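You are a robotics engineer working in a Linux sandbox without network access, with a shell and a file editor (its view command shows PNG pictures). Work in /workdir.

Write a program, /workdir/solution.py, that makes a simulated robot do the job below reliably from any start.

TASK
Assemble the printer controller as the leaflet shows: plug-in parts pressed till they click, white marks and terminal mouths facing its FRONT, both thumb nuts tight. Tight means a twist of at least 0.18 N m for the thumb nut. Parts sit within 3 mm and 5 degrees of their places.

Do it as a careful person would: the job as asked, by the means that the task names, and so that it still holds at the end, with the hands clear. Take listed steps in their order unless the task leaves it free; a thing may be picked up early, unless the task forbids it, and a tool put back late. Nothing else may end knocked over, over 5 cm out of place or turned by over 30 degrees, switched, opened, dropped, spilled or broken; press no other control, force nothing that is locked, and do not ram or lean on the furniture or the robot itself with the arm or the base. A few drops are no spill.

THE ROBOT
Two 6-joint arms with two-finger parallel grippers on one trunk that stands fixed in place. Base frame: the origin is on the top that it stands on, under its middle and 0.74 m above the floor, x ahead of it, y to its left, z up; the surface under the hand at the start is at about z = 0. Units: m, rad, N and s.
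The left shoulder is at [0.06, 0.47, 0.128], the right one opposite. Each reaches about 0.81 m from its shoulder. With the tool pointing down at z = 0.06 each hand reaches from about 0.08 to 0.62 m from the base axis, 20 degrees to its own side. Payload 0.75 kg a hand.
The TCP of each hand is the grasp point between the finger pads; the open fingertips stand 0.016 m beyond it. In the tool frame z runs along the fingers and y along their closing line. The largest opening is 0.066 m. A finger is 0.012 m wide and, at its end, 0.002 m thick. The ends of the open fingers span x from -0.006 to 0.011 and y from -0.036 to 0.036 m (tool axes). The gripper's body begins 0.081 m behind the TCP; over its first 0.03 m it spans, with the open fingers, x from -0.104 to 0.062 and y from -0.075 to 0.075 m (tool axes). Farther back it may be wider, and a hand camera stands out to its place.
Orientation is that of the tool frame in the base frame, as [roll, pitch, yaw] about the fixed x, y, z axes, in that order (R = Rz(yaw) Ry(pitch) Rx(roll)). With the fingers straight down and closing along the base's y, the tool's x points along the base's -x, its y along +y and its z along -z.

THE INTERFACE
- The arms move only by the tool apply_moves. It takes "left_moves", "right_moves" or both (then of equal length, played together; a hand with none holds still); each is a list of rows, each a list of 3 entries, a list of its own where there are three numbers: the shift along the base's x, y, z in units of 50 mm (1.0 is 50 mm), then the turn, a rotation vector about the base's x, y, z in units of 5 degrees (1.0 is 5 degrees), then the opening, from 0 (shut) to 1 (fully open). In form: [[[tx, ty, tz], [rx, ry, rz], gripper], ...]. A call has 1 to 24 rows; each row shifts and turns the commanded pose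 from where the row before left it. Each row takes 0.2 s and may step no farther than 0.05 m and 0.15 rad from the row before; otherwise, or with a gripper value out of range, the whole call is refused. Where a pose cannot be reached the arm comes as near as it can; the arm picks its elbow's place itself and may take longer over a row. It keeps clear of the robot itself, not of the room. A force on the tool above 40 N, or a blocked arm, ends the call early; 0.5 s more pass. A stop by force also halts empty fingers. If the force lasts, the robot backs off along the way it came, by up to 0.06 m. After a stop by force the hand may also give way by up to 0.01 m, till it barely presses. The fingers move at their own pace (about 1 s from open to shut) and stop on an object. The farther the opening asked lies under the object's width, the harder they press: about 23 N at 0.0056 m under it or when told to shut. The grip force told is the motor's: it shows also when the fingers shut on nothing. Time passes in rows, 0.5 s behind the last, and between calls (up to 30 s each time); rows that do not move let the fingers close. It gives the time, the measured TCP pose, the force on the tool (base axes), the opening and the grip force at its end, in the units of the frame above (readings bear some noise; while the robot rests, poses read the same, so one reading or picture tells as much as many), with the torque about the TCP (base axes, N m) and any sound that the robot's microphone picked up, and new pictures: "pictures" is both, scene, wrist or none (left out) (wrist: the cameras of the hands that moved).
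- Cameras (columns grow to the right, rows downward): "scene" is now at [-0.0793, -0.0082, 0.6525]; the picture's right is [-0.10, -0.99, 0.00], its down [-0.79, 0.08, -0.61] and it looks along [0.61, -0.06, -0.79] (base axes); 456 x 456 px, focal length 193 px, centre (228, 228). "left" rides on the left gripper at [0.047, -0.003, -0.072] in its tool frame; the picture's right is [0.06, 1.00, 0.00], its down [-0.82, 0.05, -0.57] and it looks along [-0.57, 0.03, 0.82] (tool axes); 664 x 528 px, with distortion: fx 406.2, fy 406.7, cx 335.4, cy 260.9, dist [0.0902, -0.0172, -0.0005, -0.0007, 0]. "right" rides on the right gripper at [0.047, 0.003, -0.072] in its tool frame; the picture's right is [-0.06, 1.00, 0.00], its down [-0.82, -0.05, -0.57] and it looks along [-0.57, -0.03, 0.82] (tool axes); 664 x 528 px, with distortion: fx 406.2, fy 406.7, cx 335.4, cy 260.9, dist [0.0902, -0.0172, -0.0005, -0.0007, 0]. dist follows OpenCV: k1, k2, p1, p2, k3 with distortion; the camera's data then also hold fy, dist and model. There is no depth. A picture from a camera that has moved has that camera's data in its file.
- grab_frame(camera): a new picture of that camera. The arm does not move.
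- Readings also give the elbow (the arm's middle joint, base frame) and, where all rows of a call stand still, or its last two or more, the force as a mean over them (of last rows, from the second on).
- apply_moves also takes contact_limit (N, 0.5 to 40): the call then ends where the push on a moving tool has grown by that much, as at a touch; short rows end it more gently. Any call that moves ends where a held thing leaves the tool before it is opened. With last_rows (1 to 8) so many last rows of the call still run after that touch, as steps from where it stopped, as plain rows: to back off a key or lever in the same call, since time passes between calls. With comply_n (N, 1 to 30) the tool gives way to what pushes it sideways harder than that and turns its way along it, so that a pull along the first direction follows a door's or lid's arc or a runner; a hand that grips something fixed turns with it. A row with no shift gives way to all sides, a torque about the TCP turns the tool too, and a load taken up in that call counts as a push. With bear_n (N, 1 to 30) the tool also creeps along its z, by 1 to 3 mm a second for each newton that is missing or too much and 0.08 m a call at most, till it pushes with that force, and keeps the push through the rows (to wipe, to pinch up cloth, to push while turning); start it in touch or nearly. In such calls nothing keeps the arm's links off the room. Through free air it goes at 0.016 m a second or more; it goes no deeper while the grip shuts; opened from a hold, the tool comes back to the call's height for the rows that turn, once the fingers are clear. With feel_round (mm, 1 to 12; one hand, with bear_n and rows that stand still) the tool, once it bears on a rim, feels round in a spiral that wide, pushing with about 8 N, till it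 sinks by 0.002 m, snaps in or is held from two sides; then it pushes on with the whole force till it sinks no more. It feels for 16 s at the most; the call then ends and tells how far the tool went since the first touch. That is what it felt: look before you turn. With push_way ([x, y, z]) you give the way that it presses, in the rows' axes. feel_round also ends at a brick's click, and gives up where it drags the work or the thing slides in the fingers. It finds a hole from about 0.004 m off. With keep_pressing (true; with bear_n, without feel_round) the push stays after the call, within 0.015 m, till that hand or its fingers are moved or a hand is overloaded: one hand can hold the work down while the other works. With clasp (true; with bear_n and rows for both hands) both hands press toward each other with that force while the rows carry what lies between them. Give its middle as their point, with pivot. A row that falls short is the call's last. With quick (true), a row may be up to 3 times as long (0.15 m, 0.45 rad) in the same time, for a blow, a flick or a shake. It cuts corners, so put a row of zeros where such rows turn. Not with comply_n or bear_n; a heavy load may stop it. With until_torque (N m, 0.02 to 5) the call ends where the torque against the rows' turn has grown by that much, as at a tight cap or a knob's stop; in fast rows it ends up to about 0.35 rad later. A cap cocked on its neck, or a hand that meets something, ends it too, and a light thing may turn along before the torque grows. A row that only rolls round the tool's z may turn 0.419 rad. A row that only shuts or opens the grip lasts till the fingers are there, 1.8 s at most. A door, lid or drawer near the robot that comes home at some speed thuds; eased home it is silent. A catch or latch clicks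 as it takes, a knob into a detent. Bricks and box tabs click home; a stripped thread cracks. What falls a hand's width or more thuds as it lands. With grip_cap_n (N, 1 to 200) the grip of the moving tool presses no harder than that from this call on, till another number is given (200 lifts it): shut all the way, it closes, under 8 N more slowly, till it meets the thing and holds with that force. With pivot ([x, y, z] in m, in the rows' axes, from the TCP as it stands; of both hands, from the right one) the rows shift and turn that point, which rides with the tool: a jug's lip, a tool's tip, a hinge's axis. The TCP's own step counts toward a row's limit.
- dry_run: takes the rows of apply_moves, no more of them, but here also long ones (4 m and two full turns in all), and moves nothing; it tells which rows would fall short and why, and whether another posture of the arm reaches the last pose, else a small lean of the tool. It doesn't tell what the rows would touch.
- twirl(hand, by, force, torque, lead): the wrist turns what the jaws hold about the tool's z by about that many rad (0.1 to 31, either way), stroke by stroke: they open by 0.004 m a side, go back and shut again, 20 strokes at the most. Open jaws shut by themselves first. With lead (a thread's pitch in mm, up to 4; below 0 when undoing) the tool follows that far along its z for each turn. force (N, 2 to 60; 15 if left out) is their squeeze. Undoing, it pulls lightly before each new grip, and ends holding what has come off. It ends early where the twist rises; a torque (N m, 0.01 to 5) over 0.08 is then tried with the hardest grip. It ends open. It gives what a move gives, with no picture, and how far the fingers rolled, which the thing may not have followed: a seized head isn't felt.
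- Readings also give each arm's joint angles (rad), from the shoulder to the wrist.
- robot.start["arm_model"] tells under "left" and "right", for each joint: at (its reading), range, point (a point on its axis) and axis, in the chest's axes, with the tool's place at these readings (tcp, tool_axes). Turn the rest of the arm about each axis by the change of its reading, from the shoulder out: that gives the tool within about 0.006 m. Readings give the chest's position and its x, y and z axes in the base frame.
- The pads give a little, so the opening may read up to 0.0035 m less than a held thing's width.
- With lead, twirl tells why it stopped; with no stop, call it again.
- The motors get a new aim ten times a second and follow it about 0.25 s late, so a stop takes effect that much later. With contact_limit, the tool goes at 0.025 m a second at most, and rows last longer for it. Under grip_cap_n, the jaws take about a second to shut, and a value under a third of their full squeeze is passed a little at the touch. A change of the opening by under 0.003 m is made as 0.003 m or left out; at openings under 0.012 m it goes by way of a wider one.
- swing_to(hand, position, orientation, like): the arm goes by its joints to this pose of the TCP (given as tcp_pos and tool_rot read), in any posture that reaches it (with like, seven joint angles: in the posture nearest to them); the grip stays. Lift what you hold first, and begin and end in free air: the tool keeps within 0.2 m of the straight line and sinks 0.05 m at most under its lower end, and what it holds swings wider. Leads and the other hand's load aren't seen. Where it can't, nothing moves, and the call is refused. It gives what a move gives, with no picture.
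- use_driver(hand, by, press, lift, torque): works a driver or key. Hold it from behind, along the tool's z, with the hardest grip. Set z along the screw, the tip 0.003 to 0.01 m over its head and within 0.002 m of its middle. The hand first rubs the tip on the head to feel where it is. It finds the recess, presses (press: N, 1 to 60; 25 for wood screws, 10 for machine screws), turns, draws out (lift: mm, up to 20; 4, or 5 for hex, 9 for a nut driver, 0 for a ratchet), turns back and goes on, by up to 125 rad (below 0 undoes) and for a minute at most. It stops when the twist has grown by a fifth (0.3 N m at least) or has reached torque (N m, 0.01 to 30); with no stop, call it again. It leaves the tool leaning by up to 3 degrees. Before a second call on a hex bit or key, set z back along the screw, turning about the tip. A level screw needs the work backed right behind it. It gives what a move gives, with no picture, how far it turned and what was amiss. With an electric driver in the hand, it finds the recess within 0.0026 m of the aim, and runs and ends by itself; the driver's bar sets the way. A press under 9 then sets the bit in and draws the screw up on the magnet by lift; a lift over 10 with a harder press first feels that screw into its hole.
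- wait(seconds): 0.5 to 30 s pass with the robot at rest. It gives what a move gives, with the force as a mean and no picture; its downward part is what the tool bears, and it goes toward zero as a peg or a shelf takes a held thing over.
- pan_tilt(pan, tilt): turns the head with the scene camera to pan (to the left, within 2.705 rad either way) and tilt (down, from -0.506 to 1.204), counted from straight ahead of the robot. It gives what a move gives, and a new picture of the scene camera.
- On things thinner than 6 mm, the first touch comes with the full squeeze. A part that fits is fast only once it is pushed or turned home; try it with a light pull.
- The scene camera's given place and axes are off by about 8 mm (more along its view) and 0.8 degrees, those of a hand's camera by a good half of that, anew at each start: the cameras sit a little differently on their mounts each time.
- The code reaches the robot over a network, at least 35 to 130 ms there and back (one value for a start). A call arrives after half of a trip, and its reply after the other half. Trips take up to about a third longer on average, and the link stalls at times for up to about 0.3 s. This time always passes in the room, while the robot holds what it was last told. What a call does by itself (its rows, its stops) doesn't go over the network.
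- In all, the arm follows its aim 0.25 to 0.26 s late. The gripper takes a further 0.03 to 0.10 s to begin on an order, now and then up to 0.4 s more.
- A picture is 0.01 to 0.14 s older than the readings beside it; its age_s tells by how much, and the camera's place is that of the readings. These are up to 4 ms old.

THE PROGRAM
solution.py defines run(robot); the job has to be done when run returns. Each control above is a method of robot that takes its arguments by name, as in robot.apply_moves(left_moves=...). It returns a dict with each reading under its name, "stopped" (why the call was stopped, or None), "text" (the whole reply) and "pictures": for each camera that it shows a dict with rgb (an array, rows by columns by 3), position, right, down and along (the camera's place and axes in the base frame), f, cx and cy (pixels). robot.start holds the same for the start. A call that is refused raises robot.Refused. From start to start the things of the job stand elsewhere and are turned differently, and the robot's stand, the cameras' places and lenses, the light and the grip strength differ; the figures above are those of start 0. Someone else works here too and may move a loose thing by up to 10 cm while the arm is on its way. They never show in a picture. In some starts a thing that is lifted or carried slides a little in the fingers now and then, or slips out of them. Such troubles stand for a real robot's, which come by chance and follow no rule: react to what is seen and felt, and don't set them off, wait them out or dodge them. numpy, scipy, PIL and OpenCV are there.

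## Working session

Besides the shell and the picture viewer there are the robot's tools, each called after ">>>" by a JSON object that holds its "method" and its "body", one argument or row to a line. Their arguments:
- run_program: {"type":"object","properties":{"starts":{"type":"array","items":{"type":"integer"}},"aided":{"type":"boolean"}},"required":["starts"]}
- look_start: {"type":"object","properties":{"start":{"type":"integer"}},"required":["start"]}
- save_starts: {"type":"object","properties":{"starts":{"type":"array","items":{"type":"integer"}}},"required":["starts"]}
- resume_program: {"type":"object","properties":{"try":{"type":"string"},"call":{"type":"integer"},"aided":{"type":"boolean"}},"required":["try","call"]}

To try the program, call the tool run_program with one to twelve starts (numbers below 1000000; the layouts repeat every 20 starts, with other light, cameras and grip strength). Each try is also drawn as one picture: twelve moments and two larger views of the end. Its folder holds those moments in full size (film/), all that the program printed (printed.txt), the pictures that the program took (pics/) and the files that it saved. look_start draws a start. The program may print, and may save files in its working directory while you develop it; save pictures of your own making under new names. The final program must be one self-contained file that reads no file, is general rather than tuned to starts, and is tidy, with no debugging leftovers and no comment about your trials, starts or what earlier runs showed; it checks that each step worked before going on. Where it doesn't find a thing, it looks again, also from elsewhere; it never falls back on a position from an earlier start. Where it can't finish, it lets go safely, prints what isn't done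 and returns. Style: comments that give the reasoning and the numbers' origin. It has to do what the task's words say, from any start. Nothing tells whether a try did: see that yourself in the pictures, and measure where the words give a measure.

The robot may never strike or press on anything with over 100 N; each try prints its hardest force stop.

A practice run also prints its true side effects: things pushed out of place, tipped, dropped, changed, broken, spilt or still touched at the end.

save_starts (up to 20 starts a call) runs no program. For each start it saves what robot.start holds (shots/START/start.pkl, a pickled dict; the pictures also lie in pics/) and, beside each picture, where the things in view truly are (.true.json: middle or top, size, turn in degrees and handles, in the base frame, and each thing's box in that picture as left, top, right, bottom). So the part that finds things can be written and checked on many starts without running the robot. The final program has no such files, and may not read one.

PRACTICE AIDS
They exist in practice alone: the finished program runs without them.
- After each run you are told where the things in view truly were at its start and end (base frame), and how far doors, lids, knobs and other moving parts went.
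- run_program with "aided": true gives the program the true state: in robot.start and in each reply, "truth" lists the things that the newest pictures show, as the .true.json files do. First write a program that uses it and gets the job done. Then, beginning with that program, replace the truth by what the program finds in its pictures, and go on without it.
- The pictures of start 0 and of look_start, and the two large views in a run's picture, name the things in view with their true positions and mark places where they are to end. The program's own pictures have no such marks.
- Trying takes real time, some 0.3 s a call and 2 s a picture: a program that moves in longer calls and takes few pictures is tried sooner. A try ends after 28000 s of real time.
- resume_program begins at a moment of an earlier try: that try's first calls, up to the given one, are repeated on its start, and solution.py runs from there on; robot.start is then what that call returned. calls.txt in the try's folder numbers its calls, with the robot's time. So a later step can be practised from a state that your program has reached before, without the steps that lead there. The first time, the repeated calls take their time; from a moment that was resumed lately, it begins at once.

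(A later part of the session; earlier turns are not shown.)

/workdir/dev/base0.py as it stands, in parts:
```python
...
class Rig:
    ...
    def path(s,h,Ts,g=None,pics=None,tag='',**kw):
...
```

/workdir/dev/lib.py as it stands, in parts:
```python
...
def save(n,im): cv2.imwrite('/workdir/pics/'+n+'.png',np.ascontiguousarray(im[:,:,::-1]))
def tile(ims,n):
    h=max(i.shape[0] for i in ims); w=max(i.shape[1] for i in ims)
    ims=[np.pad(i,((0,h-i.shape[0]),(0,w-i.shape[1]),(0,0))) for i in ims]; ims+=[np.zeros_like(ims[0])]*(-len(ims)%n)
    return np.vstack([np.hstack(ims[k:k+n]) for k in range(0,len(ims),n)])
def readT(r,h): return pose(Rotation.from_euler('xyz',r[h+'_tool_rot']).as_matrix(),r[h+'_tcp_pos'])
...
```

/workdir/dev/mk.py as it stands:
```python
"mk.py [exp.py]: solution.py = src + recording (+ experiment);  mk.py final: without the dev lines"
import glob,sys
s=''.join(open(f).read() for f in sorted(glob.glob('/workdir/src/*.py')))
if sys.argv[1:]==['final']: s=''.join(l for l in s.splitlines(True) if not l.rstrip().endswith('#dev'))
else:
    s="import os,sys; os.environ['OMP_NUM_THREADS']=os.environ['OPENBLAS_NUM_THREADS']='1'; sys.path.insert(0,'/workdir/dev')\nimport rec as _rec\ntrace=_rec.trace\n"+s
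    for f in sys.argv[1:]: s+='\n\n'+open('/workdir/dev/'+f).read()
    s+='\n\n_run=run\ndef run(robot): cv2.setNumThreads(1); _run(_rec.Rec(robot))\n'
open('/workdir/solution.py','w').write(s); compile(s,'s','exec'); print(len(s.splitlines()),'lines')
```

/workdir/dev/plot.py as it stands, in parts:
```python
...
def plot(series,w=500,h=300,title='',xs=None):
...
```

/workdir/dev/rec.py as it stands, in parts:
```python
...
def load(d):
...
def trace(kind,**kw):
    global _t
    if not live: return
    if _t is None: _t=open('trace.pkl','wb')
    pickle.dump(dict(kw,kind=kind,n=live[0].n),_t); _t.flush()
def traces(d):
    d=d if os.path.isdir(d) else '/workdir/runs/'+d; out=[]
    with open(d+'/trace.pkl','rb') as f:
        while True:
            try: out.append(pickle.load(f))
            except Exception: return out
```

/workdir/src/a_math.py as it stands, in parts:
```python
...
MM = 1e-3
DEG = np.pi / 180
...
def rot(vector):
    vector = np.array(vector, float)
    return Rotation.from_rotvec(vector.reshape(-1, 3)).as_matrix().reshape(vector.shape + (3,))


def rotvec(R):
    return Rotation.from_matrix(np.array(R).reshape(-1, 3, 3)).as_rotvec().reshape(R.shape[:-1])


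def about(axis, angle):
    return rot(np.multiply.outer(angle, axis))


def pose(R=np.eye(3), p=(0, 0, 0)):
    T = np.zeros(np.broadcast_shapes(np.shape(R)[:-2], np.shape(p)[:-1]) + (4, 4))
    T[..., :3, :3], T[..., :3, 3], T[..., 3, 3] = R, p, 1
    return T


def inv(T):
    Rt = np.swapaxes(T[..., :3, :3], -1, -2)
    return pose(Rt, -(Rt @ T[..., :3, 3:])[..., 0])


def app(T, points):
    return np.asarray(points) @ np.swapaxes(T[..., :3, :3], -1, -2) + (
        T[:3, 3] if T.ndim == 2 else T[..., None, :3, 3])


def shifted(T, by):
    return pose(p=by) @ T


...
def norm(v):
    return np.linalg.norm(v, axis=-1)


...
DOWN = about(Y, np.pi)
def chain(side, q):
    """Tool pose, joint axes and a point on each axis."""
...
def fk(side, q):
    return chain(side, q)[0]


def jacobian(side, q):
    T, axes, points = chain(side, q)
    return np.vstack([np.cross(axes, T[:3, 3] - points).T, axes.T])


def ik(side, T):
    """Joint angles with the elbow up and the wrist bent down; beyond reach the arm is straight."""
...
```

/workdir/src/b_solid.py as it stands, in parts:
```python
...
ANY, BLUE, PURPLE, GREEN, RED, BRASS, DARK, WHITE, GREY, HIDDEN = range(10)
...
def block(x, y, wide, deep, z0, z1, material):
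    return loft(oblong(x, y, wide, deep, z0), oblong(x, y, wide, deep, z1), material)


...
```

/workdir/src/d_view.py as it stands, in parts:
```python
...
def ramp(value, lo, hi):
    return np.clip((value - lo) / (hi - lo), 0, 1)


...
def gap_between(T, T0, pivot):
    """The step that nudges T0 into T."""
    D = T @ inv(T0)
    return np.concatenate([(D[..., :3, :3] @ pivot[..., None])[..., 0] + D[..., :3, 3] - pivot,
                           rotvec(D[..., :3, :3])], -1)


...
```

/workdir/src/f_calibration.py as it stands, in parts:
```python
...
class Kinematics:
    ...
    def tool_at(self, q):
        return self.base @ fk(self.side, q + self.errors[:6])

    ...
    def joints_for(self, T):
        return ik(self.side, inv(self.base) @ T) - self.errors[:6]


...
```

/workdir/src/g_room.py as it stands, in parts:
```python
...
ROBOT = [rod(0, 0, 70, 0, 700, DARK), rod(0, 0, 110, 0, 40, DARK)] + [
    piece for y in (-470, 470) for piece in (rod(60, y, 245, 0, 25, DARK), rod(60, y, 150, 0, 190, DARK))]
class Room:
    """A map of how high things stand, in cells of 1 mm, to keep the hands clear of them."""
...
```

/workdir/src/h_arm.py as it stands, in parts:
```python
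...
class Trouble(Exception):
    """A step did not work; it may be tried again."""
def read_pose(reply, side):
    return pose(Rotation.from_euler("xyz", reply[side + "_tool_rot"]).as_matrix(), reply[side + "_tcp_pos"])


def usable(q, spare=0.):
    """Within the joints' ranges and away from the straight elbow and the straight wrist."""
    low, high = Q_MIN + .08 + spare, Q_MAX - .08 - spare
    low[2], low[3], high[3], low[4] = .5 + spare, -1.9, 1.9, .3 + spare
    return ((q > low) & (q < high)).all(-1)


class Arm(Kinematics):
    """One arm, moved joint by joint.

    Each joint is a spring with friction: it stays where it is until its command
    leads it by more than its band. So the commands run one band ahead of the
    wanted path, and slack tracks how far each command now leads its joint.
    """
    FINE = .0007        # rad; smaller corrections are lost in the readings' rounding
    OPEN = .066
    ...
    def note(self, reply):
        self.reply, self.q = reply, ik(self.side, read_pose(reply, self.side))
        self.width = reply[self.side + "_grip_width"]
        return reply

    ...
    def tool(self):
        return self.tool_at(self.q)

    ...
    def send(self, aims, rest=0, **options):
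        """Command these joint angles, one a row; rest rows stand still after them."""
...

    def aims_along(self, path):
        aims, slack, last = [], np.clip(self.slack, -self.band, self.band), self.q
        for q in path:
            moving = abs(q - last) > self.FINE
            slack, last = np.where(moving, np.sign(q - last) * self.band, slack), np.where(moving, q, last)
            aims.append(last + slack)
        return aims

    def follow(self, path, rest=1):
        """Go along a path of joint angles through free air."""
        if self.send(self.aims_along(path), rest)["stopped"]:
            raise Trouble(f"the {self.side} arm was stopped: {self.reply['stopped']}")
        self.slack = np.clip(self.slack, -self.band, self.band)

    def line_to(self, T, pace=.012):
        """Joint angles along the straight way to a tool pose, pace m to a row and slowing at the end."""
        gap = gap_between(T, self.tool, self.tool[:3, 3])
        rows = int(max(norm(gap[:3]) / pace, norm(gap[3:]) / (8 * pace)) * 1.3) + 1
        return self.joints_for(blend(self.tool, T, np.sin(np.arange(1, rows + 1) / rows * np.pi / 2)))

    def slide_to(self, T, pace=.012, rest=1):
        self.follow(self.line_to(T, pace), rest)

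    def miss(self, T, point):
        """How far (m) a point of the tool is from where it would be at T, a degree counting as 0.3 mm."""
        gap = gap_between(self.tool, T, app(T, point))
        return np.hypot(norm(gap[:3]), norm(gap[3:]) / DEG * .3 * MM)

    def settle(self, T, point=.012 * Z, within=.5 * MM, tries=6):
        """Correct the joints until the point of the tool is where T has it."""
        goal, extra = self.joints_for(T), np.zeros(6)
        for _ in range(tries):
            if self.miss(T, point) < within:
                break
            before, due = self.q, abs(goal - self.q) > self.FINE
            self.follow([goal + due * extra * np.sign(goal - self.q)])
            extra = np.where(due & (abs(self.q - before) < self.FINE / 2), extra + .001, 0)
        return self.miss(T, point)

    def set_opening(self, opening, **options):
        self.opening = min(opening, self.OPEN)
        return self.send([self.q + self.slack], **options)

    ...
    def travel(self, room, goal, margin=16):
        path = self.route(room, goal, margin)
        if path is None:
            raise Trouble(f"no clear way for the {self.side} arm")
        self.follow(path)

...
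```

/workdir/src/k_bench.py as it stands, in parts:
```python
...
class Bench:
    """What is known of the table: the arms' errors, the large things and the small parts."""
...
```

```bash
cd /workdir/dev && cat > q3.py <<'E'
from lib import *
import matplotlib; matplotlib.use('Agg')
E
python q3.py 2>&1 | tail -1; cat plot.py; python - <<'E'
import sys; sys.path.insert(0,'/workdir/dev')
from lib import *
L=load('012_start4'); print(L[10]['text']); print(L[11]['text']); print({k:v for k,v in L[11].items() if k.startswith('right')})
E
```

```text
ModuleNotFoundError: No module named 'matplotlib'
import numpy as np,cv2
def plot(series,w=500,h=300,title='',xs=None):
    im=np.full((h,w,3),255,np.uint8); ys=np.concatenate([np.asarray(s) for s in series]); lo,hi=np.nanmin(ys),np.nanmax(ys); hi=max(hi,lo+1e-9)
    cols=[(0,0,0),(220,0,0),(0,150,0),(0,0,220),(200,120,0),(150,0,150)]
    for s,c in zip(series,cols):
        x=np.arange(len(s)) if xs is None else np.asarray(xs); P=np.c_[(x-x.min())/(x.max()-x.min())*(w-20)+10,h-15-(np.asarray(s)-lo)/(hi-lo)*(h-30)].astype(np.int32)
        cv2.polylines(im,[P],False,c,1,cv2.LINE_AA)
        for p in P: cv2.circle(im,tuple(map(int,p)),1,c,-1)
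    cv2.putText(im,'%s %.3g..%.3g'%(title,lo,hi),(5,12),0,.45,(0,0,0),1); return im
clock: 20.6
left_tcp_pos: [0.2983, 0.4707, 0.2547]
left_tool_rot: [-3.126, -0.005, 3.141]
left_wrist_force: [4.1, 0.2, 1.4]
left_mean force: [3.6, -0.46, 1.52]
left_ft_torque: [0.04, 0.11, 0.01]
left_grip_width: 0.066
left_grasp_force: 0.1
left_joint angles: [-0.017, -0.391, 0.0, 1.874, 0.016, 1.665, -0.016]
left_elbow: [0.001, 0.4689, 0.4279]
right_tcp_pos: [0.3607, -0.0397, 0.154]
right_tool_rot: [-3.135, 0.009, -3.142]
right_wrist_force: [-6.1, -8.3, -2.1]
right_mean force: [-5.84, -8.3, -2.79]
right_ft_torque: [0.18, -0.12, 0.01]
right_grip_width: 0.066
right_grasp_force: 0.1
right_joint angles: [0.965, 0.635, 0.0, 0.869, -0.01, 1.637, 0.963]
right_elbow: [0.1891, -0.2841, 0.3339]
chest position: [-0.0, -0.0, 0.128]
chest axes: [[1.0, 0.0, 0.0], [0.0, 1.0, 0.0], [0.0, 0.0, 1.0]]
head pan, tilt: [0.105, 1.086]
clock: 23.2
left_tcp_pos: [0.2982, 0.4707, 0.2547]
left_tool_rot: [-3.126, -0.004, 3.141]
left_wrist_force: [2.8, -0.5, 1.2]
left_mean force: [3.29, -0.26, 1.66]
left_ft_torque: [0.02, 0.14, -0.02]
left_grip_width: 0.066
left_grasp_force: 0.1
left_joint angles: [-0.017, -0.393, 0.0, 1.874, 0.016, 1.665, -0.016]
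left_elbow: [0.0001, 0.4692, 0.428]
right_tcp_pos: [0.3607, -0.0396, 0.154]
right_tool_rot: [-3.135, 0.009, -3.142]
right_wrist_force: [-4.5, -7.0, -2.7]
right_mean force: [-4.86, -7.49, -2.14]
right_ft_torque: [0.16, -0.07, -0.03]
right_grip_width: 0.066
right_grasp_force: 0.1
right_joint angles: [0.965, 0.635, 0.0, 0.869, -0.01, 1.639, 0.963]
right_elbow: [0.1891, -0.2841, 0.3339]
chest position: [-0.0, -0.0, 0.128]
chest axes: [[1.0, 0.0, 0.0], [0.0, 1.0, 0.0], [0.0, 0.0, 1.0]]
head pan, tilt: [0.105, 1.086]
{'right_tcp_pos': [0.3607, -0.0396, 0.154], 'right_tool_rot': [-3.135, 0.009, -3.142], 'right_wrist_force': [-4.5, -7.0, -2.7], 'right_mean force': [-4.86, -7.49, -2.14], 'right_ft_torque': [0.16, -0.07, -0.03], 'right_grip_width': 0.066, 'right_grasp_force': 0.1, 'right_joint angles': [0.965, 0.635, 0.0, 0.869, -0.01, 1.639, 0.963], 'right_elbow': [0.1891, -0.2841, 0.3339]}
```

```bash
cd /workdir/dev && cat > q3.py <<'E'
from lib import *
from plot import plot
L=load('012_start4'); h='right'
# reconstruct the commanded pose from the rows
T=pose(DOWN,np.array(L[0]['right_tcp_pos'])+[0,0,.005]); out=[]
for r in L[1:]:
    for row in r['kw'].get('right_moves',[]) if r['call']=='apply_moves' else []:
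        T=pose(rot(np.array(row[1])*5*DEG)@T[:3,:3],T[:3,3]+np.array(row[0])*.05)
    M=readT(r,h); q=ik(h,M); qj=np.array(r['right_joint angles'])[[0,1,3,4,5,6]]; J=jacobian(h,q)
    F=r.get('right_mean force',r['right_wrist_force']); tau=J.T@np.r_[F,r['right_ft_torque']]
    out.append((r['clock'],q,ik(h,T),tau,M[:3,3],T[:3,3],r['tag'],qj))
np.set_printoptions(precision=1,suppress=True,linewidth=220)
ims=[]
for sl in (slice(2,62),slice(63,123)):
    o=out[sl]; t=np.array([x[0] for x in o]); q=np.array([x[1] for x in o]); c=np.array([x[2] for x in o]); tau=np.array([x[3] for x in o])
    for j in range(6):
        A=np.c_[c[:,j]-q[:,j],np.ones(len(t))]; k=np.linalg.lstsq(A,tau[:,j],rcond=None)[0]; print(j,'k %.1f  zero at %.1f mrad, res %.2f'%(k[0],-k[1]/k[0]*1e3,np.std(A@k-tau[:,j])))
        ims.append(plot([(q[:,j]-q[0,j])*1e3,(c[:,j]-q[0,j])*1e3],330,220,'j%d'%(j+1),t))
save('a',tile(ims,3))
E
python q3.py
```

```text
0 k -10.4  zero at -0.8 mrad, res 0.14
1 k -118.4  zero at -12.6 mrad, res 0.90
2 k -78.4  zero at -8.8 mrad, res 1.53
3 k -21.4  zero at -2.0 mrad, res 0.07
4 k -77.2  zero at 3.8 mrad, res 0.87
5 k -1.4  zero at 4.3 mrad, res 0.02
0 k -9.2  zero at -4.9 mrad, res 0.10
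1 k -125.3  zero at -4.8 mrad, res 0.27
2 k -202.0  zero at -10.0 mrad, res 0.43
3 k -22.7  zero at -4.2 mrad, res 0.08
4 k -74.1  zero at -5.4 mrad, res 0.23
5 k -2.0  zero at 4.8 mrad, res 0.02
```

View /workdir/pics/a.png

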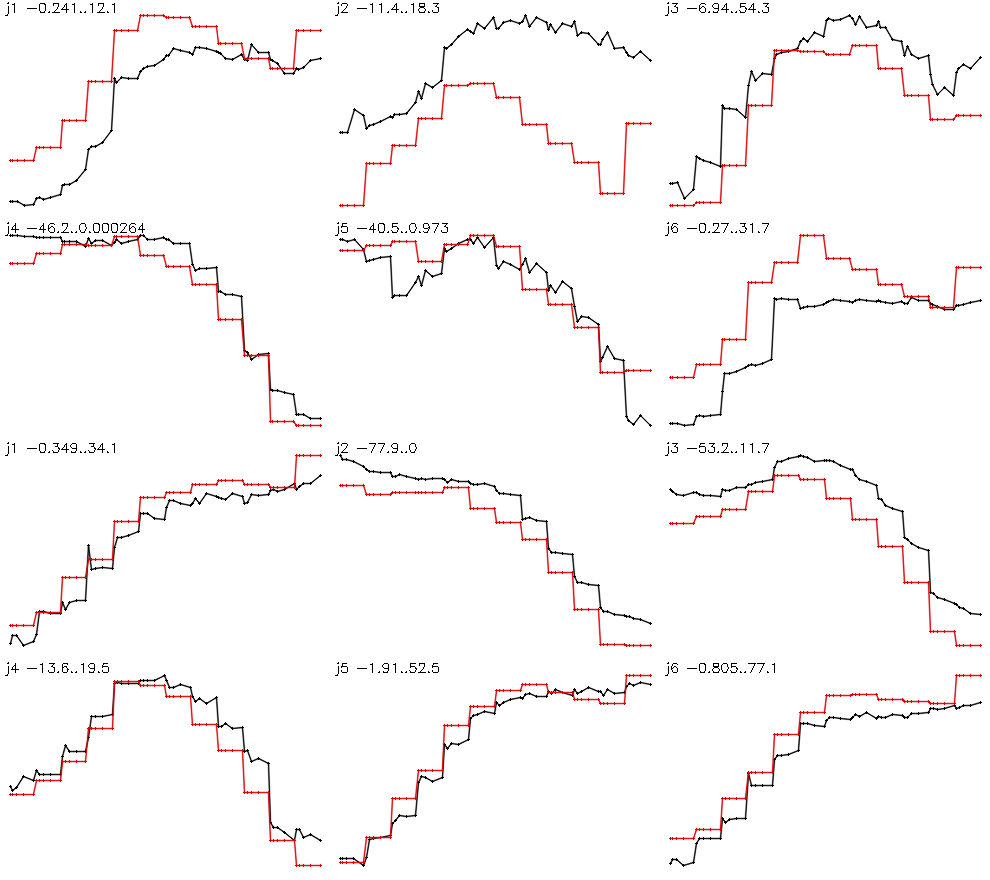

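```bash
cd /workdir/dev && cat > q4.py <<'E'
from lib import *
L=load('012_start4'); h='left'
np.set_printoptions(precision=2,suppress=True,linewidth=220)
R=L[40:]; t=np.array([r['clock'] for r in R])
def dt(v):
    v=np.array(v); A=np.vander((t-t.mean())/100,5); return (v-A@np.linalg.lstsq(A,v,rcond=None)[0])*1e3
P=dt([r[h+'_tcp_pos'] for r in R]); W=dt([rotvec(readT(r,h)[:3,:3]@DOWN.T) for r in R]); Q=dt([r[h+'_joint angles'] for r in R]); E=dt([r[h+'_elbow'] for r in R]); K=dt([ik(h,readT(r,h)) for r in R])
for n,v in zip('PWQEK',(P,W,Q,E,K)): print(n,v.std(0))
print('F',dt([r[h+'_wrist_force'] for r in R]).std(0)/1e3,dt([r[h+'_ft_torque'] for r in R]).std(0)/1e3)
print(np.corrcoef(np.c_[Q[:,[0,1,3,4,5,6]],K].T)[:6,6:].diagonal())
print((np.array([r[h+'_joint angles'] for r in L])[:,[0,1,3,4,5,6]]-np.array([ik(h,readT(r,h)) for r in L])).mean(0)*1e3)
h='right'; d=(np.array([r[h+'_joint angles'] for r in L])[:,[0,1,3,4,5,6]]-np.array([ik(h,readT(r,h)) for r in L]))*1e3; print(d[3:60].mean(0),d[3:60].std(0),d[66:].mean(0),d[66:].std(0))
for k in (5,20,40,80,120): print(L[k]['clock'],L[k]['left_tcp_pos'],L[k]['left_tool_rot'],L[k]['left_wrist_force'],L[k]['left_ft_torque'])
E
python q4.py
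```

```text
P [0.02 0.   0.02]
W [0.   0.22 0.  ]
Q [0.   0.25 0.   0.   0.   0.   0.  ]
E [0. 0. 0.]
K [0.   0.19 0.18 0.   0.21 0.01]
F [0.48 0.49 0.52] [0.02 0.02 0.02]
[-0.04  0.17  0.02 -0.02  0.04 -0.03]
[-20.92   0.18  -0.76  33.6    1.61 -18.69]
[-0.3   0.51 -0.73  1.03  0.99 -1.02] [0.57 1.13 1.96 0.87 1.51 0.63] [-0.48  0.33  0.28  0.83 -0.16 -1.08] [0.67 0.67 0.75 0.8  0.85 0.95]
10.9 [0.2987, 0.4706, 0.2549] [-3.126, -0.005, 3.14] [5.8, -0.6, 3.6] [0.07, 0.24, 0.0]
39.9 [0.2979, 0.4708, 0.2549] [-3.126, -0.002, 3.141] [2.7, -0.1, 0.9] [0.03, 0.05, -0.01]
78.5 [0.2979, 0.4711, 0.2552] [-3.124, 0.0, 3.141] [0.8, 0.4, -0.2] [0.0, 0.01, 0.0]
157.8 [0.2977, 0.4711, 0.2554] [-3.124, 0.002, 3.141] [1.3, -0.7, -0.1] [-0.01, 0.01, -0.01]
235.1 [0.2977, 0.4711, 0.2554] [-3.124, 0.002, 3.141] [-0.7, -0.8, -0.2] [-0.01, 0.02, -0.01]
```

```bash
cd /workdir && python - <<'E'
import re
p='src/h_arm.py'; s=open(p).read()
s=s.replace('''def usable(q, spare=0.):''','''def read_joints(reply, side):
    """The joint angles that fit both the angles read (to 0.5 mrad) and the pose read (0.07 mm, 0.8 mrad)."""
    q, T = np.delete(reply[side + "_joint angles"], 2), read_pose(reply, side)
    trust = np.repeat([.5 / .07, .5 / .8], 3)
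    J, now = jacobian(side, q) * trust[:, None], fk(side, q)
    return q + np.linalg.solve(J.T @ J + np.eye(6), J.T @ (gap_between(T, now, now[:3, 3]) * trust))


def usable(q, spare=0.):''')
s=s.replace("self.reply, self.q = reply, ik(self.side, read_pose(reply, self.side))","self.reply, self.q = reply, read_joints(reply, self.side)")
a=s.index('    def aims_along'); b=s.index('    def line_to')
s=s[:a]+'''    def aims_along(self, path):
        aims, slack, last = [], np.clip(self.slack, -self.band, self.band), self.q
        for q in path:
            moving = abs(q - last) > self.FINE
            slack, last = np.where(moving, np.sign(q - last) * self.band, slack), np.where(moving, q, last)
            aims.append(last + slack)
        return aims, slack

    def follow(self, path, rest=1):
        """Go along a path of joint angles through free air."""
        before, (aims, lead) = self.q, self.aims_along(path)
        if self.send(aims, rest)["stopped"]:
            raise Trouble(f"the {self.side} arm was stopped: {self.reply['stopped']}")
        self.learn(before, lead)

    def learn(self, before, lead):
        """A joint that has just slid lies at the edge of its band, whatever was reckoned."""
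        slid = abs(self.q - before)
        self.slack += (lead - self.slack) * (.5 * ramp(slid, .002, .004) + .3 * ramp(slid, .01, .05))
        self.slack = np.clip(self.slack, -self.band - .002, self.band + .002)

'''+s[b:]
a=s.index('    def settle'); b=s.index('    def set_opening')
s=s[:a]+'''    def settle(self, T, point=.012 * Z, within=.3 * MM, tries=25):
        """Correct the joints until the point of the tool is where T has it.

        A joint that breaks loose jumps some 3 mrad, which is over a millimetre
        at the hand. But held just inside its band it creeps, and that is used for the rest.
        """
        trust = np.repeat([1 / (.1 * MM), 1 / .004], 3) * .003
        for _ in range(tries):
            trace("settle", miss=gap_between(T, self.tool, app(self.tool, point)), t=self.reply["clock"])  #dev
            if self.miss(T, point) < within:
                break
            before, pivot = self.q, app(self.tool, point)
            J = jacobian(self.side, self.q + self.errors[:6], point) * trust[:, None]
            wanted = np.linalg.solve(J.T @ J + np.eye(6), J.T @ (gap_between(T, self.tool, pivot) * trust))
            slide = abs(wanted) > .0025
            lead = self.band * np.clip(wanted / .0007, -1, 1) * np.where(slide, 1, CREEP)
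            aim = self.q + lead + wanted * slide
            self.send([self.q + self.slack + share * (aim - self.q - self.slack) for share in (.5, .85, 1)], 2)
            trace("step", wanted=wanted, got=self.q - before)  #dev
            self.learn(before, np.sign(self.q - before) * self.band)
        return self.miss(T, point)

'''+s[b:]
s=s.replace("class Arm(Kinematics):","CREEP = .9\n\n\nclass Arm(Kinematics):")
open(p,'w').write(s)
p='src/a_math.py'; s=open(p).read()
s=s.replace('''def jacobian(side, q):
    T, axes, points = chain(side, q)
    return np.vstack([np.cross(axes, T[:3, 3] - points).T, axes.T])''','''def jacobian(side, q, point=(0, 0, 0)):
    T, axes, points = chain(side, q)
    return np.vstack([np.cross(axes, app(T, point) - points).T, axes.T])''')
open(p,'w').write(s)
E
cat > dev/x3.py <<'E'
def run(robot):
    global CREEP
    a=Arm(robot,'right'); room=Room([(ROBOT,np.eye(4))]); l=Arm(robot,'left'); l.travel(room,Bench.PARKED['left']); rng=np.random.default_rng(int(abs(a.q[0])*1e4))
    for k in range(9):
        CREEP=(.7,1,1.3)[k%3]
        while True:
            G=pose(about(Z,rng.uniform(-3,3))@about(Y,rng.uniform(-.6,.6))@DOWN,rng.uniform((.25,-.15,.12),(.42,.05,.13)))
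            if usable(a.joints_for(G),.05): break
        a.travel(room,a.joints_for(shifted(G,.03*Z))); trace('land',miss=gap_between(shifted(G,.03*Z),a.tool,a.tool[:3,3]))
        a.slide_to(G,.005); trace('begin',c=CREEP); m=a.settle(G,tries=14); T=a.tool; q=a.q+[0,.012,0,0,0,0]
        a.follow([a.q+(q-a.q)*s for s in (.3,.6,.85,1)]); trace('down',miss=gap_between(a.tool_at(q),a.tool,a.tool[:3,3]))
E
python dev/mk.py x3.py
```

```text
1410 lines
```

>>> {"method": "run_program", "body": {
  "starts": [4,5],
  "aided": true
}}

```text
start 4: the program crashed; ended at 3 s after 1 calls; force stops 1, the hardest at 52 N; side effects: control base is still touched; picture: runs/013_start4/film.png
truly, at the start (base frame, m): controller chassis middle [0.299, 0.038, 0.042], turned -90.0 degrees; main board middle [0.231, 0.287, 0.031], turned -90.0 degrees; bridge pillar middle [0.432, -0.132, 0.026], turned -38.0 degrees; bridge pillar middle [0.427, -0.08, 0.026], turned 19.0 degrees; fan bridge middle [0.378, 0.288, 0.027], turned -90.0 degrees; motor driver middle [0.349, -0.105, 0.021], turned 116.0 degrees; motor driver middle [0.425, -0.033, 0.02], turned -15.0 degrees; motor driver middle [0.324, -0.209, 0.022], turned -90.0 degrees; motor driver middle [0.441, -0.249, 0.02], turned 105.0 degrees; motor driver middle [0.292, -0.327, 0.02], turned -126.0 degrees; network module middle [0.261, -0.107, 0.018], turned -93.0 degrees; terminal block middle [0.045, -0.086, 0.007], turned 46.0 degrees; terminal block middle [0.125, -0.301, 0.009], turned 147.0 degrees; terminal block middle [0.028, -0.203, 0.007], turned -42.0 degrees; terminal block middle [0.157, -0.26, 0.016], turned 11.0 degrees; thumb nut middle [0.393, -0.19, 0.017], turned 105.0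 degrees
truly, at the end (base frame, m): controller chassis middle [0.299, 0.038, 0.042], turned -90.0 degrees; main board middle [0.231, 0.287, 0.031], turned -90.0 degrees; bridge pillar middle [0.432, -0.132, 0.026], turned -38.0 degrees; bridge pillar middle [0.427, -0.08, 0.026], turned 19.0 degrees; fan bridge middle [0.378, 0.288, 0.027], turned -90.0 degrees; motor driver middle [0.349, -0.105, 0.021], turned 116.0 degrees; motor driver middle [0.425, -0.033, 0.02], turned -15.0 degrees; motor driver middle [0.324, -0.209, 0.022], turned -90.0 degrees; motor driver middle [0.441, -0.249, 0.02], turned 105.0 degrees; motor driver middle [0.292, -0.327, 0.02], turned -126.0 degrees; network module middle [0.261, -0.108, 0.018], turned -93.0 degrees; terminal block middle [0.045, -0.086, 0.007], turned 46.0 degrees; terminal block middle [0.125, -0.301, 0.009], turned 147.0 degrees; terminal block middle [0.028, -0.203, 0.007], turned -42.0 degrees; terminal block middle [0.157, -0.26, 0.016], turned 11.0 degrees; thumb nut middle [0.393, -0.19, 0.017], turned 105.0 degrees
Traceback (most recent call last):
  File "solution.py", line 1410, in run
    def run(robot): cv2.setNumThreads(1); _run(_rec.Rec(robot))
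                                          ~~~~^^^^^^^^^^^^^^^^^
  File "solution.py", line 1398, in run
    a=Arm(robot,'right'); room=Room([(ROBOT,np.eye(4))]); l=Arm(robot,'left'); l.travel(room,Bench.PARKED['left']); rng=np.random.default_rng(int(abs(a.q[0])*1e4))
                                                                               ~~~~~~~~^^^^^^^^^^^^^^^^^^^^^^^^^^^
  File "solution.py", line 1041, in travel
    self.follow(path)
    ~~~~~~~~~~~^^^^^^
  File "solution.py", line 961, in follow
    raise Trouble(f"the {self.side} arm was stopped: {self.reply['stopped']}")
<run_path>.Trouble: the left arm was stopped: stopped in row 10 (left hand): the force on the tool passed its limit at 52 N (the readings are from after the stop); the commanded pose is now the measured one

start 5: the program ran to its end; ended at 272 s after 150 calls; force stops 0; side effects: none; picture: runs/013_start5/film.png
truly, at the start (base frame, m): controller chassis middle [0.345, 0.0, 0.042], turned -90.0 degrees; main board middle [0.278, 0.25, 0.031], turned -90.0 degrees; bridge pillar middle [0.507, -0.104, 0.007], turned 89.0 degrees; fan bridge middle [0.425, 0.25, 0.027], turned -90.0 degrees; motor driver middle [0.311, -0.199, 0.021], turned 57.0 degrees; motor driver middle [0.297, -0.399, 0.01], turned 16.0 degrees; motor driver middle [0.413, -0.369, 0.02], turned 141.0 degrees; motor driver middle [0.353, -0.364, 0.02], turned -105.0 degrees; network module middle [0.327, -0.156, 0.019], turned 83.0 degrees; flat fuse middle [0.505, -0.29, 0.003], turned 65.0 degrees; terminal block middle [0.068, -0.138, 0.007], turned 143.0 degrees; terminal block middle [0.096, -0.299, 0.007], turned -128.0 degrees; terminal block middle [0.197, -0.287, 0.016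], turned -89.0 degrees; terminal block middle [0.2, -0.358, 0.016], turned 31.0 degrees; thumb nut middle [0.44, -0.265, 0.017], turned -90.0 degrees; thumb nut middle [0.44, -0.325, 0.017], turned -90.0 degrees
truly, at the end (base frame, m): controller chassis middle [0.345, 0.0, 0.042], turned -90.0 degrees; main board middle [0.278, 0.25, 0.031], turned -90.0 degrees; fan bridge middle [0.425, 0.25, 0.027], turned -90.0 degrees; motor driver middle [0.448, -0.043, 0.02], turned 121.0 degrees; motor driver middle [0.297, -0.399, 0.01], turned 16.0 degrees; motor driver middle [0.353, -0.364, 0.02], turned -105.0 degrees; terminal block middle [0.068, -0.138, 0.007], turned 143.0 degrees; terminal block middle [0.096, -0.299, 0.007], turned -128.0 degrees; terminal block middle [0.197, -0.287, 0.016], turned -89.0 degrees; terminal block middle [0.2, -0.358, 0.016], turned 31.0 degrees; controller kit board middle [0.34, 0.0, 0.01], turned -90.0 degrees; controller leaflet middle [0.619, -0.017, 0.133], turned -89.0 degrees
```

```bash
cd /workdir/dev && cat > q5.py <<'E'
from lib import *
np.set_printoptions(precision=1,suppress=True,linewidth=220)
for d in sys.argv[1:]:
  tr=traces(d); line=''
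  for t in tr:
    if t['kind']=='land': line='land %s | '%(t['miss'][:3]*1e3)
    if t['kind']=='begin': line+='c%.1f '%t['c']
    if t['kind']=='settle': line+='%.1f '%(norm(t['miss'][:3])*1e3); last=t['miss']
    if t['kind']=='down': print(line,'rot %.1f'%(norm(last[3:])*1e3),'| down',t['miss'][:3]*1e3)
E
python q5.py 013_start5; python - <<'E'
import sys; sys.path.insert(0,'/workdir/dev')
from lib import *
L=load('013_start4'); T=readT(L[0],'left'); p=T[:3,3]+np.cumsum([np.array(r[0])*.05 for r in L[1]['kw']['left_moves']],0); print(T[:3,3],read_joints(L[0],'left'),ik('left',T),L[0]['left_joint angles']); print(np.round(p[:12],3).tolist()); print(L[1]['left_tcp_pos'])
E
```

```text
land [ 1.6 -1.3  5. ] | c0.7 12.3 1.6 0.8 1.7 2.1 0.6 2.1 2.0 2.6 0.5 1.4 2.0 0.9 1.0  rot 2.5 | down [-0.5 -1.2 -7.2]
land [ 1.6  0.5 -0.4] | c1.0 3.4 3.7 1.7 3.8 2.0 2.7 2.5 2.9 3.4 1.7 1.9 1.6 1.8 1.9  rot 8.5 | down [ 0.7  1.1 -0. ]
land [-1.5 -1.3  1.6] | c1.3 11.6 1.9 5.5 2.7 2.6 4.0 5.5 2.9 3.9 10.7 3.6 4.4 9.0 4.4  rot 11.1 | down [ 0.1  1.1 -6.1]
land [-0.4 -1.   1.2] | c0.7 3.2 3.9 1.1 1.4 1.1 1.2 0.1  rot 4.9 | down [-0.2 -1.3 -5.6]
land [ 1.  -2.5  4.4] | c1.0 3.3 1.3 2.7 3.0 3.3 5.3 2.9 5.2 4.1 2.4 3.2 6.1 2.8 6.1  rot 18.8 | down [ 0.5  0.8 -3. ]
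land [-0.1 -2.1 -0.2] | c1.3 9.0 3.1 0.6 0.5 3.4 4.1 3.4 6.2 4.8 5.3 5.3 6.4 4.6 4.5  rot 12.6 | down [1.6 0.7 0.8]
land [ 0.8 -0.4 -0.2] | c0.7 15.1 4.4 2.8 1.7 5.3 5.6 4.7 2.9 2.3 6.2 4.0 5.2 7.4 4.7  rot 18.1 | down [-0.   0.1 -5.1]
land [-0.5 -2.4  8.3] | c1.0 1.7 5.0 2.7 7.8 4.2 6.1 2.3 3.6 5.4 3.2 2.4 1.9 3.7 6.3  rot 22.1 | down [ 0.7  1.3 -2. ]
land [-2.8  0.4 -2. ] | c1.3 3.6 0.6 1.9 3.2 5.0 2.3 2.8 4.4 3.1 4.2 2.3 2.2 3.8 3.4  rot 13.5 | down [-0.3 -1.6 -2.7]
[0.35 0.05 0.22] [ 0.2  -0.02  1.71 -0.22  3.39  0.73] [-0.97  0.66  0.61 -0.    1.89 -0.97] [0.974, 0.66, 0.0, 0.609, 0.002, 1.89, 0.967]
[[0.357, 0.041, 0.193], [0.364, 0.038, 0.168], [0.372, 0.034, 0.144], [0.379, 0.03, 0.119], [0.387, 0.026, 0.094], [0.394, 0.022, 0.069], [0.402, 0.018, 0.045], [0.409, 0.014, 0.02], [0.417, 0.011, -0.005], [0.415, 0.01, -0.004], [0.412, 0.009, -0.003], [0.41, 0.009, -0.001]]
[0.415, 0.0029, 0.0625]
```

```bash
cd /workdir && python - <<'E'
p='src/h_arm.py'; s=open(p).read()
s=s.replace('''    q, T = np.delete(reply[side + "_joint angles"], 2), read_pose(reply, side)
''','''    mirror = [-1, 1, 1, -1, 1, -1] if side == "left" else 1
    q, T = np.delete(reply[side + "_joint angles"], 2) * mirror, read_pose(reply, side)
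''')
open(p,'w').write(s)
E
cd dev; cat > q6.py <<'E'
from lib import *
from plot import plot
L=load(sys.argv[1]); h='right'
T=pose(DOWN,np.array(L[0]['right_tcp_pos'])+[0,0,.005]); Q=[];C=[]
for r in L:
    for row in r['kw'].get('right_moves',[]) if r['call']=='apply_moves' else []:
        T=pose(rot(np.array(row[1])*5*DEG)@T[:3,:3],T[:3,3]+np.array(row[0])*.05)
    Q.append(read_joints(r,h)); C.append(ik(h,T))
Q=np.array(Q)*1e3;C=np.array(C)*1e3; ims=[]
tr=traces(sys.argv[1]); b=[t['n'] for t in tr if t['kind']=='begin']; e=[t['n'] for t in tr if t['kind']=='down']
for k in map(int,sys.argv[2:]):
    s=slice(b[k],e[k]+1)
    for j in range(6): ims.append(plot([Q[s,j]-Q[s,j][0],C[s,j]-Q[s,j][0]],330,150,'j%d'%(j+1)))
save('a',tile(ims,3))
E
python q6.py 013_start5 1 4 6
```

```text
(no output)
```

View /workdir/pics/a.png

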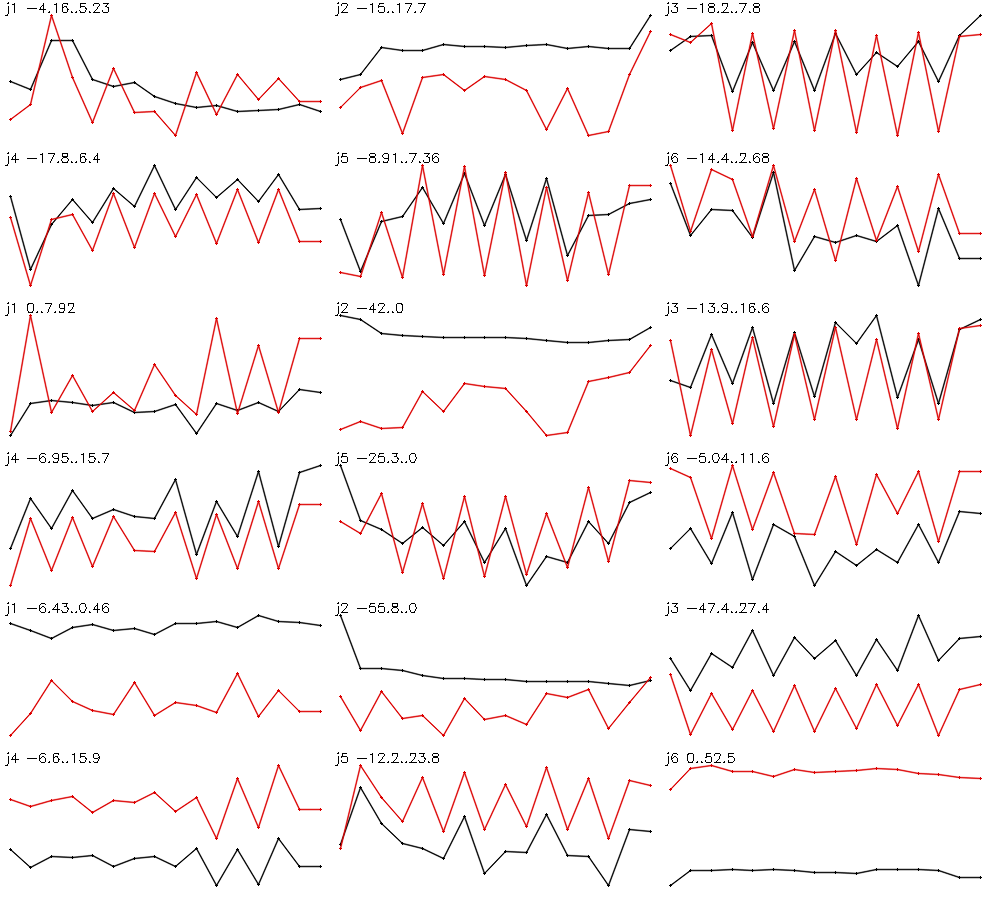

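```bash
cd /workdir && cat > dev/x2.py <<'E'
def run(robot):
    a=Arm(robot,'right'); room=Room([(ROBOT,np.eye(4)), ([block(350, 0, 500, 900, 0, 80, DARK)], np.eye(4))]); l=Arm(robot,'left'); l.travel(room,Bench.PARKED['left'])
    for p in ((.36,-.04,.16),(.2,-.25,.16)):
        robot.tag='go'; a.travel(room,a.joints_for(pose(DOWN,p))); aim=a.q+a.slack; robot.tag='ramp'; trace('begin')
        for n,s in ((20,1),(40,-1),(40,1)):
            for k in range(n):
                aim=aim+s*np.array([.5,1.2,1,.8,.8,.8])*1e-3; a.send([aim]); trace('obs',q=a.q,aim=aim)
E
python dev/mk.py x2.py
```

```text
1407 lines
```

>>> {"method": "run_program", "body": {
  "starts": [4,5],
  "aided": true
}}

```text
start 4: the program ran to its end; ended at 171 s after 203 calls; force stops 0; side effects: none; picture: runs/014_start4/film.png
truly, at the start (base frame, m): controller chassis middle [0.299, 0.038, 0.042], turned -90.0 degrees; main board middle [0.231, 0.287, 0.031], turned -90.0 degrees; bridge pillar middle [0.432, -0.132, 0.026], turned -38.0 degrees; bridge pillar middle [0.427, -0.08, 0.026], turned 19.0 degrees; fan bridge middle [0.378, 0.288, 0.027], turned -90.0 degrees; motor driver middle [0.349, -0.105, 0.021], turned 116.0 degrees; motor driver middle [0.425, -0.033, 0.02], turned -15.0 degrees; motor driver middle [0.324, -0.209, 0.022], turned -90.0 degrees; motor driver middle [0.441, -0.249, 0.02], turned 105.0 degrees; motor driver middle [0.292, -0.327, 0.02], turned -126.0 degrees; network module middle [0.261, -0.107, 0.018], turned -93.0 degrees; terminal block middle [0.045, -0.086, 0.007], turned 46.0 degrees; terminal block middle [0.125, -0.301, 0.009], turned 147.0 degrees; terminal block middle [0.028, -0.203, 0.007], turned -42.0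 degrees; terminal block middle [0.157, -0.26, 0.016], turned 11.0 degrees; thumb nut middle [0.393, -0.19, 0.017], turned 105.0 degrees
truly, at the end (base frame, m): controller chassis middle [0.299, 0.038, 0.042], turned -90.0 degrees; main board middle [0.231, 0.287, 0.031], turned -90.0 degrees; bridge pillar middle [0.432, -0.132, 0.026], turned -38.0 degrees; bridge pillar middle [0.427, -0.08, 0.026], turned 19.0 degrees; fan bridge middle [0.378, 0.288, 0.027], turned -90.0 degrees; motor driver middle [0.349, -0.105, 0.021], turned 116.0 degrees; motor driver middle [0.425, -0.033, 0.02], turned -15.0 degrees; motor driver middle [0.324, -0.209, 0.022], turned -90.0 degrees; motor driver middle [0.441, -0.249, 0.02], turned 105.0 degrees; motor driver middle [0.292, -0.327, 0.02], turned -126.0 degrees; network module middle [0.261, -0.107, 0.018], turned -93.0 degrees; flat fuse middle [0.294, -0.191, 0.012], turned 5.0 degrees; flat fuse middle [0.252, -0.305, 0.012], turned 112.0 degrees; terminal block middle [0.045, -0.086, 0.007], turned 46.0 degrees; terminal block middle [0.125, -0.301, 0.009], turned 147.0 degrees; terminal block middle [0.028, -0.203, 0.007], turned -42.0 degrees

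start 5: the program ran to its end; ended at 165 s after 203 calls; force stops 0; side effects: none; picture: runs/014_start5/film.png
truly, at the start (base frame, m): controller chassis middle [0.345, 0.0, 0.042], turned -90.0 degrees; main board middle [0.278, 0.25, 0.031], turned -90.0 degrees; bridge pillar middle [0.507, -0.104, 0.007], turned 89.0 degrees; fan bridge middle [0.425, 0.25, 0.027], turned -90.0 degrees; motor driver middle [0.311, -0.199, 0.021], turned 57.0 degrees; motor driver middle [0.297, -0.399, 0.01], turned 16.0 degrees; motor driver middle [0.413, -0.369, 0.02], turned 141.0 degrees; motor driver middle [0.353, -0.364, 0.02], turned -105.0 degrees; network module middle [0.327, -0.156, 0.019], turned 83.0 degrees; flat fuse middle [0.505, -0.29, 0.003], turned 65.0 degrees; terminal block middle [0.068, -0.138, 0.007], turned 143.0 degrees; terminal block middle [0.096, -0.299, 0.007], turned -128.0 degrees; terminal block middle [0.197, -0.287, 0.016], turned -89.0 degrees; terminal block middle [0.2, -0.358, 0.016], turned 31.0 degrees; thumb nut middle [0.44, -0.265, 0.017], turned -90.0 degrees; thumb nut middle [0.44, -0.325, 0.017], turned -90.0 degrees
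truly, at the end (base frame, m): controller chassis middle [0.345, 0.0, 0.042], turned -90.0 degrees; main board middle [0.278, 0.25, 0.031], turned -90.0 degrees; bridge pillar middle [0.507, -0.104, 0.007], turned 89.0 degrees; fan bridge middle [0.425, 0.25, 0.027], turned -90.0 degrees; motor driver middle [0.311, -0.199, 0.021], turned 57.0 degrees; motor driver middle [0.297, -0.399, 0.01], turned 16.0 degrees; motor driver middle [0.413, -0.369, 0.02], turned 141.0 degrees; motor driver middle [0.353, -0.364, 0.02], turned -105.0 degrees; network module middle [0.327, -0.156, 0.019], turned 83.0 degrees; flat fuse middle [0.505, -0.29, 0.003], turned 65.0 degrees; flat fuse middle [0.328, -0.266, 0.012], turned 99.0 degrees; terminal block middle [0.068, -0.138, 0.007], turned 143.0 degrees; terminal block middle [0.096, -0.299, 0.007], turned -128.0 degrees; terminal block middle [0.197, -0.287, 0.016], turned -89.0 degrees; terminal block middle [0.2, -0.358, 0.016], turned 31.0 degrees; thumb nut middle [0.44, -0.265, 0.017], turned -90.0 degrees
```

```bash
cd /workdir/dev; cat > q7.py <<'E'
from lib import *
from plot import plot
ims=[]
for d in sys.argv[1:]:
    o=[t for t in traces(d) if t['kind']=='obs']
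    for part in (o[:100],o[100:]):
        q=np.array([t['q'] for t in part])*1e3; c=np.array([t['aim'] for t in part])*1e3
        for j in range(6): ims.append(plot([q[:,j]-q[0,j],c[:,j]-q[0,j]],330,130,'j%d'%(j+1)))
save('a',tile(ims,3))
E
python q7.py 014_start4 014_start5
```

```text
(no output)
```

View /workdir/pics/a.png

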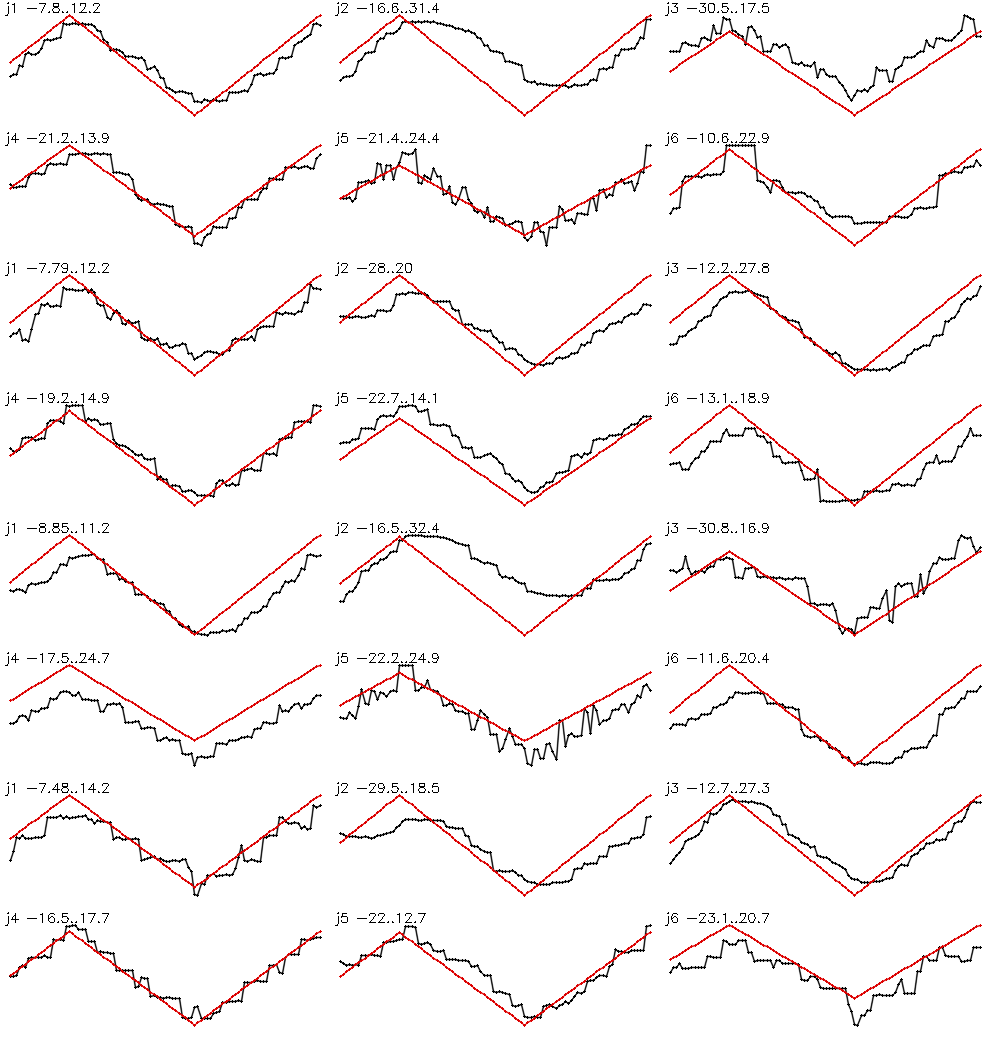

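```bash
cd /workdir/dev; cat > q7.py <<'E'
from lib import *
from plot import plot
ims=[]
for d in sys.argv[1:]:
    o=[t for t in traces(d) if t['kind']=='obs']
    for part in (o[:100],o[100:]):
        q=np.array([t['q'] for t in part]); c=np.array([t['aim'] for t in part]); A=fk('right',q); B=fk('right',c); R=about(Z,-q[0,0])
        for T,name in ((0,'tcp'),(-.2,'wrist')):
            e=(app(A,[[0,0,T]])[:,0]-app(B,[[0,0,T]])[:,0])@R.T*1e3; ims.append(plot(list(e.T),330,190,name+' rad,tan,z'))
        ims.append(plot(list((rotvec(A[:,:3,:3]@inv(B)[:,:3,:3])@R.T*1e3).T),330,190,'rot'))
save('a',tile(ims,3))
E
python q7.py 014_start4 014_start5; python - <<'E'
import sys; sys.path.insert(0,'/workdir/dev')
from lib import *
L=load('014_start5'); print(L[50]['kw']); print([l for l in L[50]['text'].splitlines() if not l.startswith('left')])
E
```

```text
{'right_moves': [[[0.010260650621074507, -1.3290213071587287e-05, 0.018667421663770556], [0.023048726849269938, -0.027108667331641315, 0.002595023634398337], 1.0]]}
['clock: 43.5', 'right_tcp_pos: [0.361, -0.0381, 0.1508]', 'right_tool_rot: [-3.124, 0.002, 3.14]', 'right_wrist_force: [5.1, 8.9, 0.2]', 'right_ft_torque: [-0.16, 0.23, -0.03]', 'right_grip_width: 0.0659', 'right_grasp_force: 0.1', 'right_joint angles: [0.967, 0.656, 0.0, 0.843, -0.01, 1.656, 0.967]', 'right_elbow: [0.191, -0.28, 0.329]', "right joints allow a turn about the tool's z of: [2.094, -4.014]", 'chest position: [0.0, 0.0002, 0.1281]', 'chest axes: [[1.0, 0.0, 0.0], [0.0, 1.0, 0.0], [0.0, 0.0, 1.0]]', 'head pan, tilt: [0.003, 1.185]']
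```

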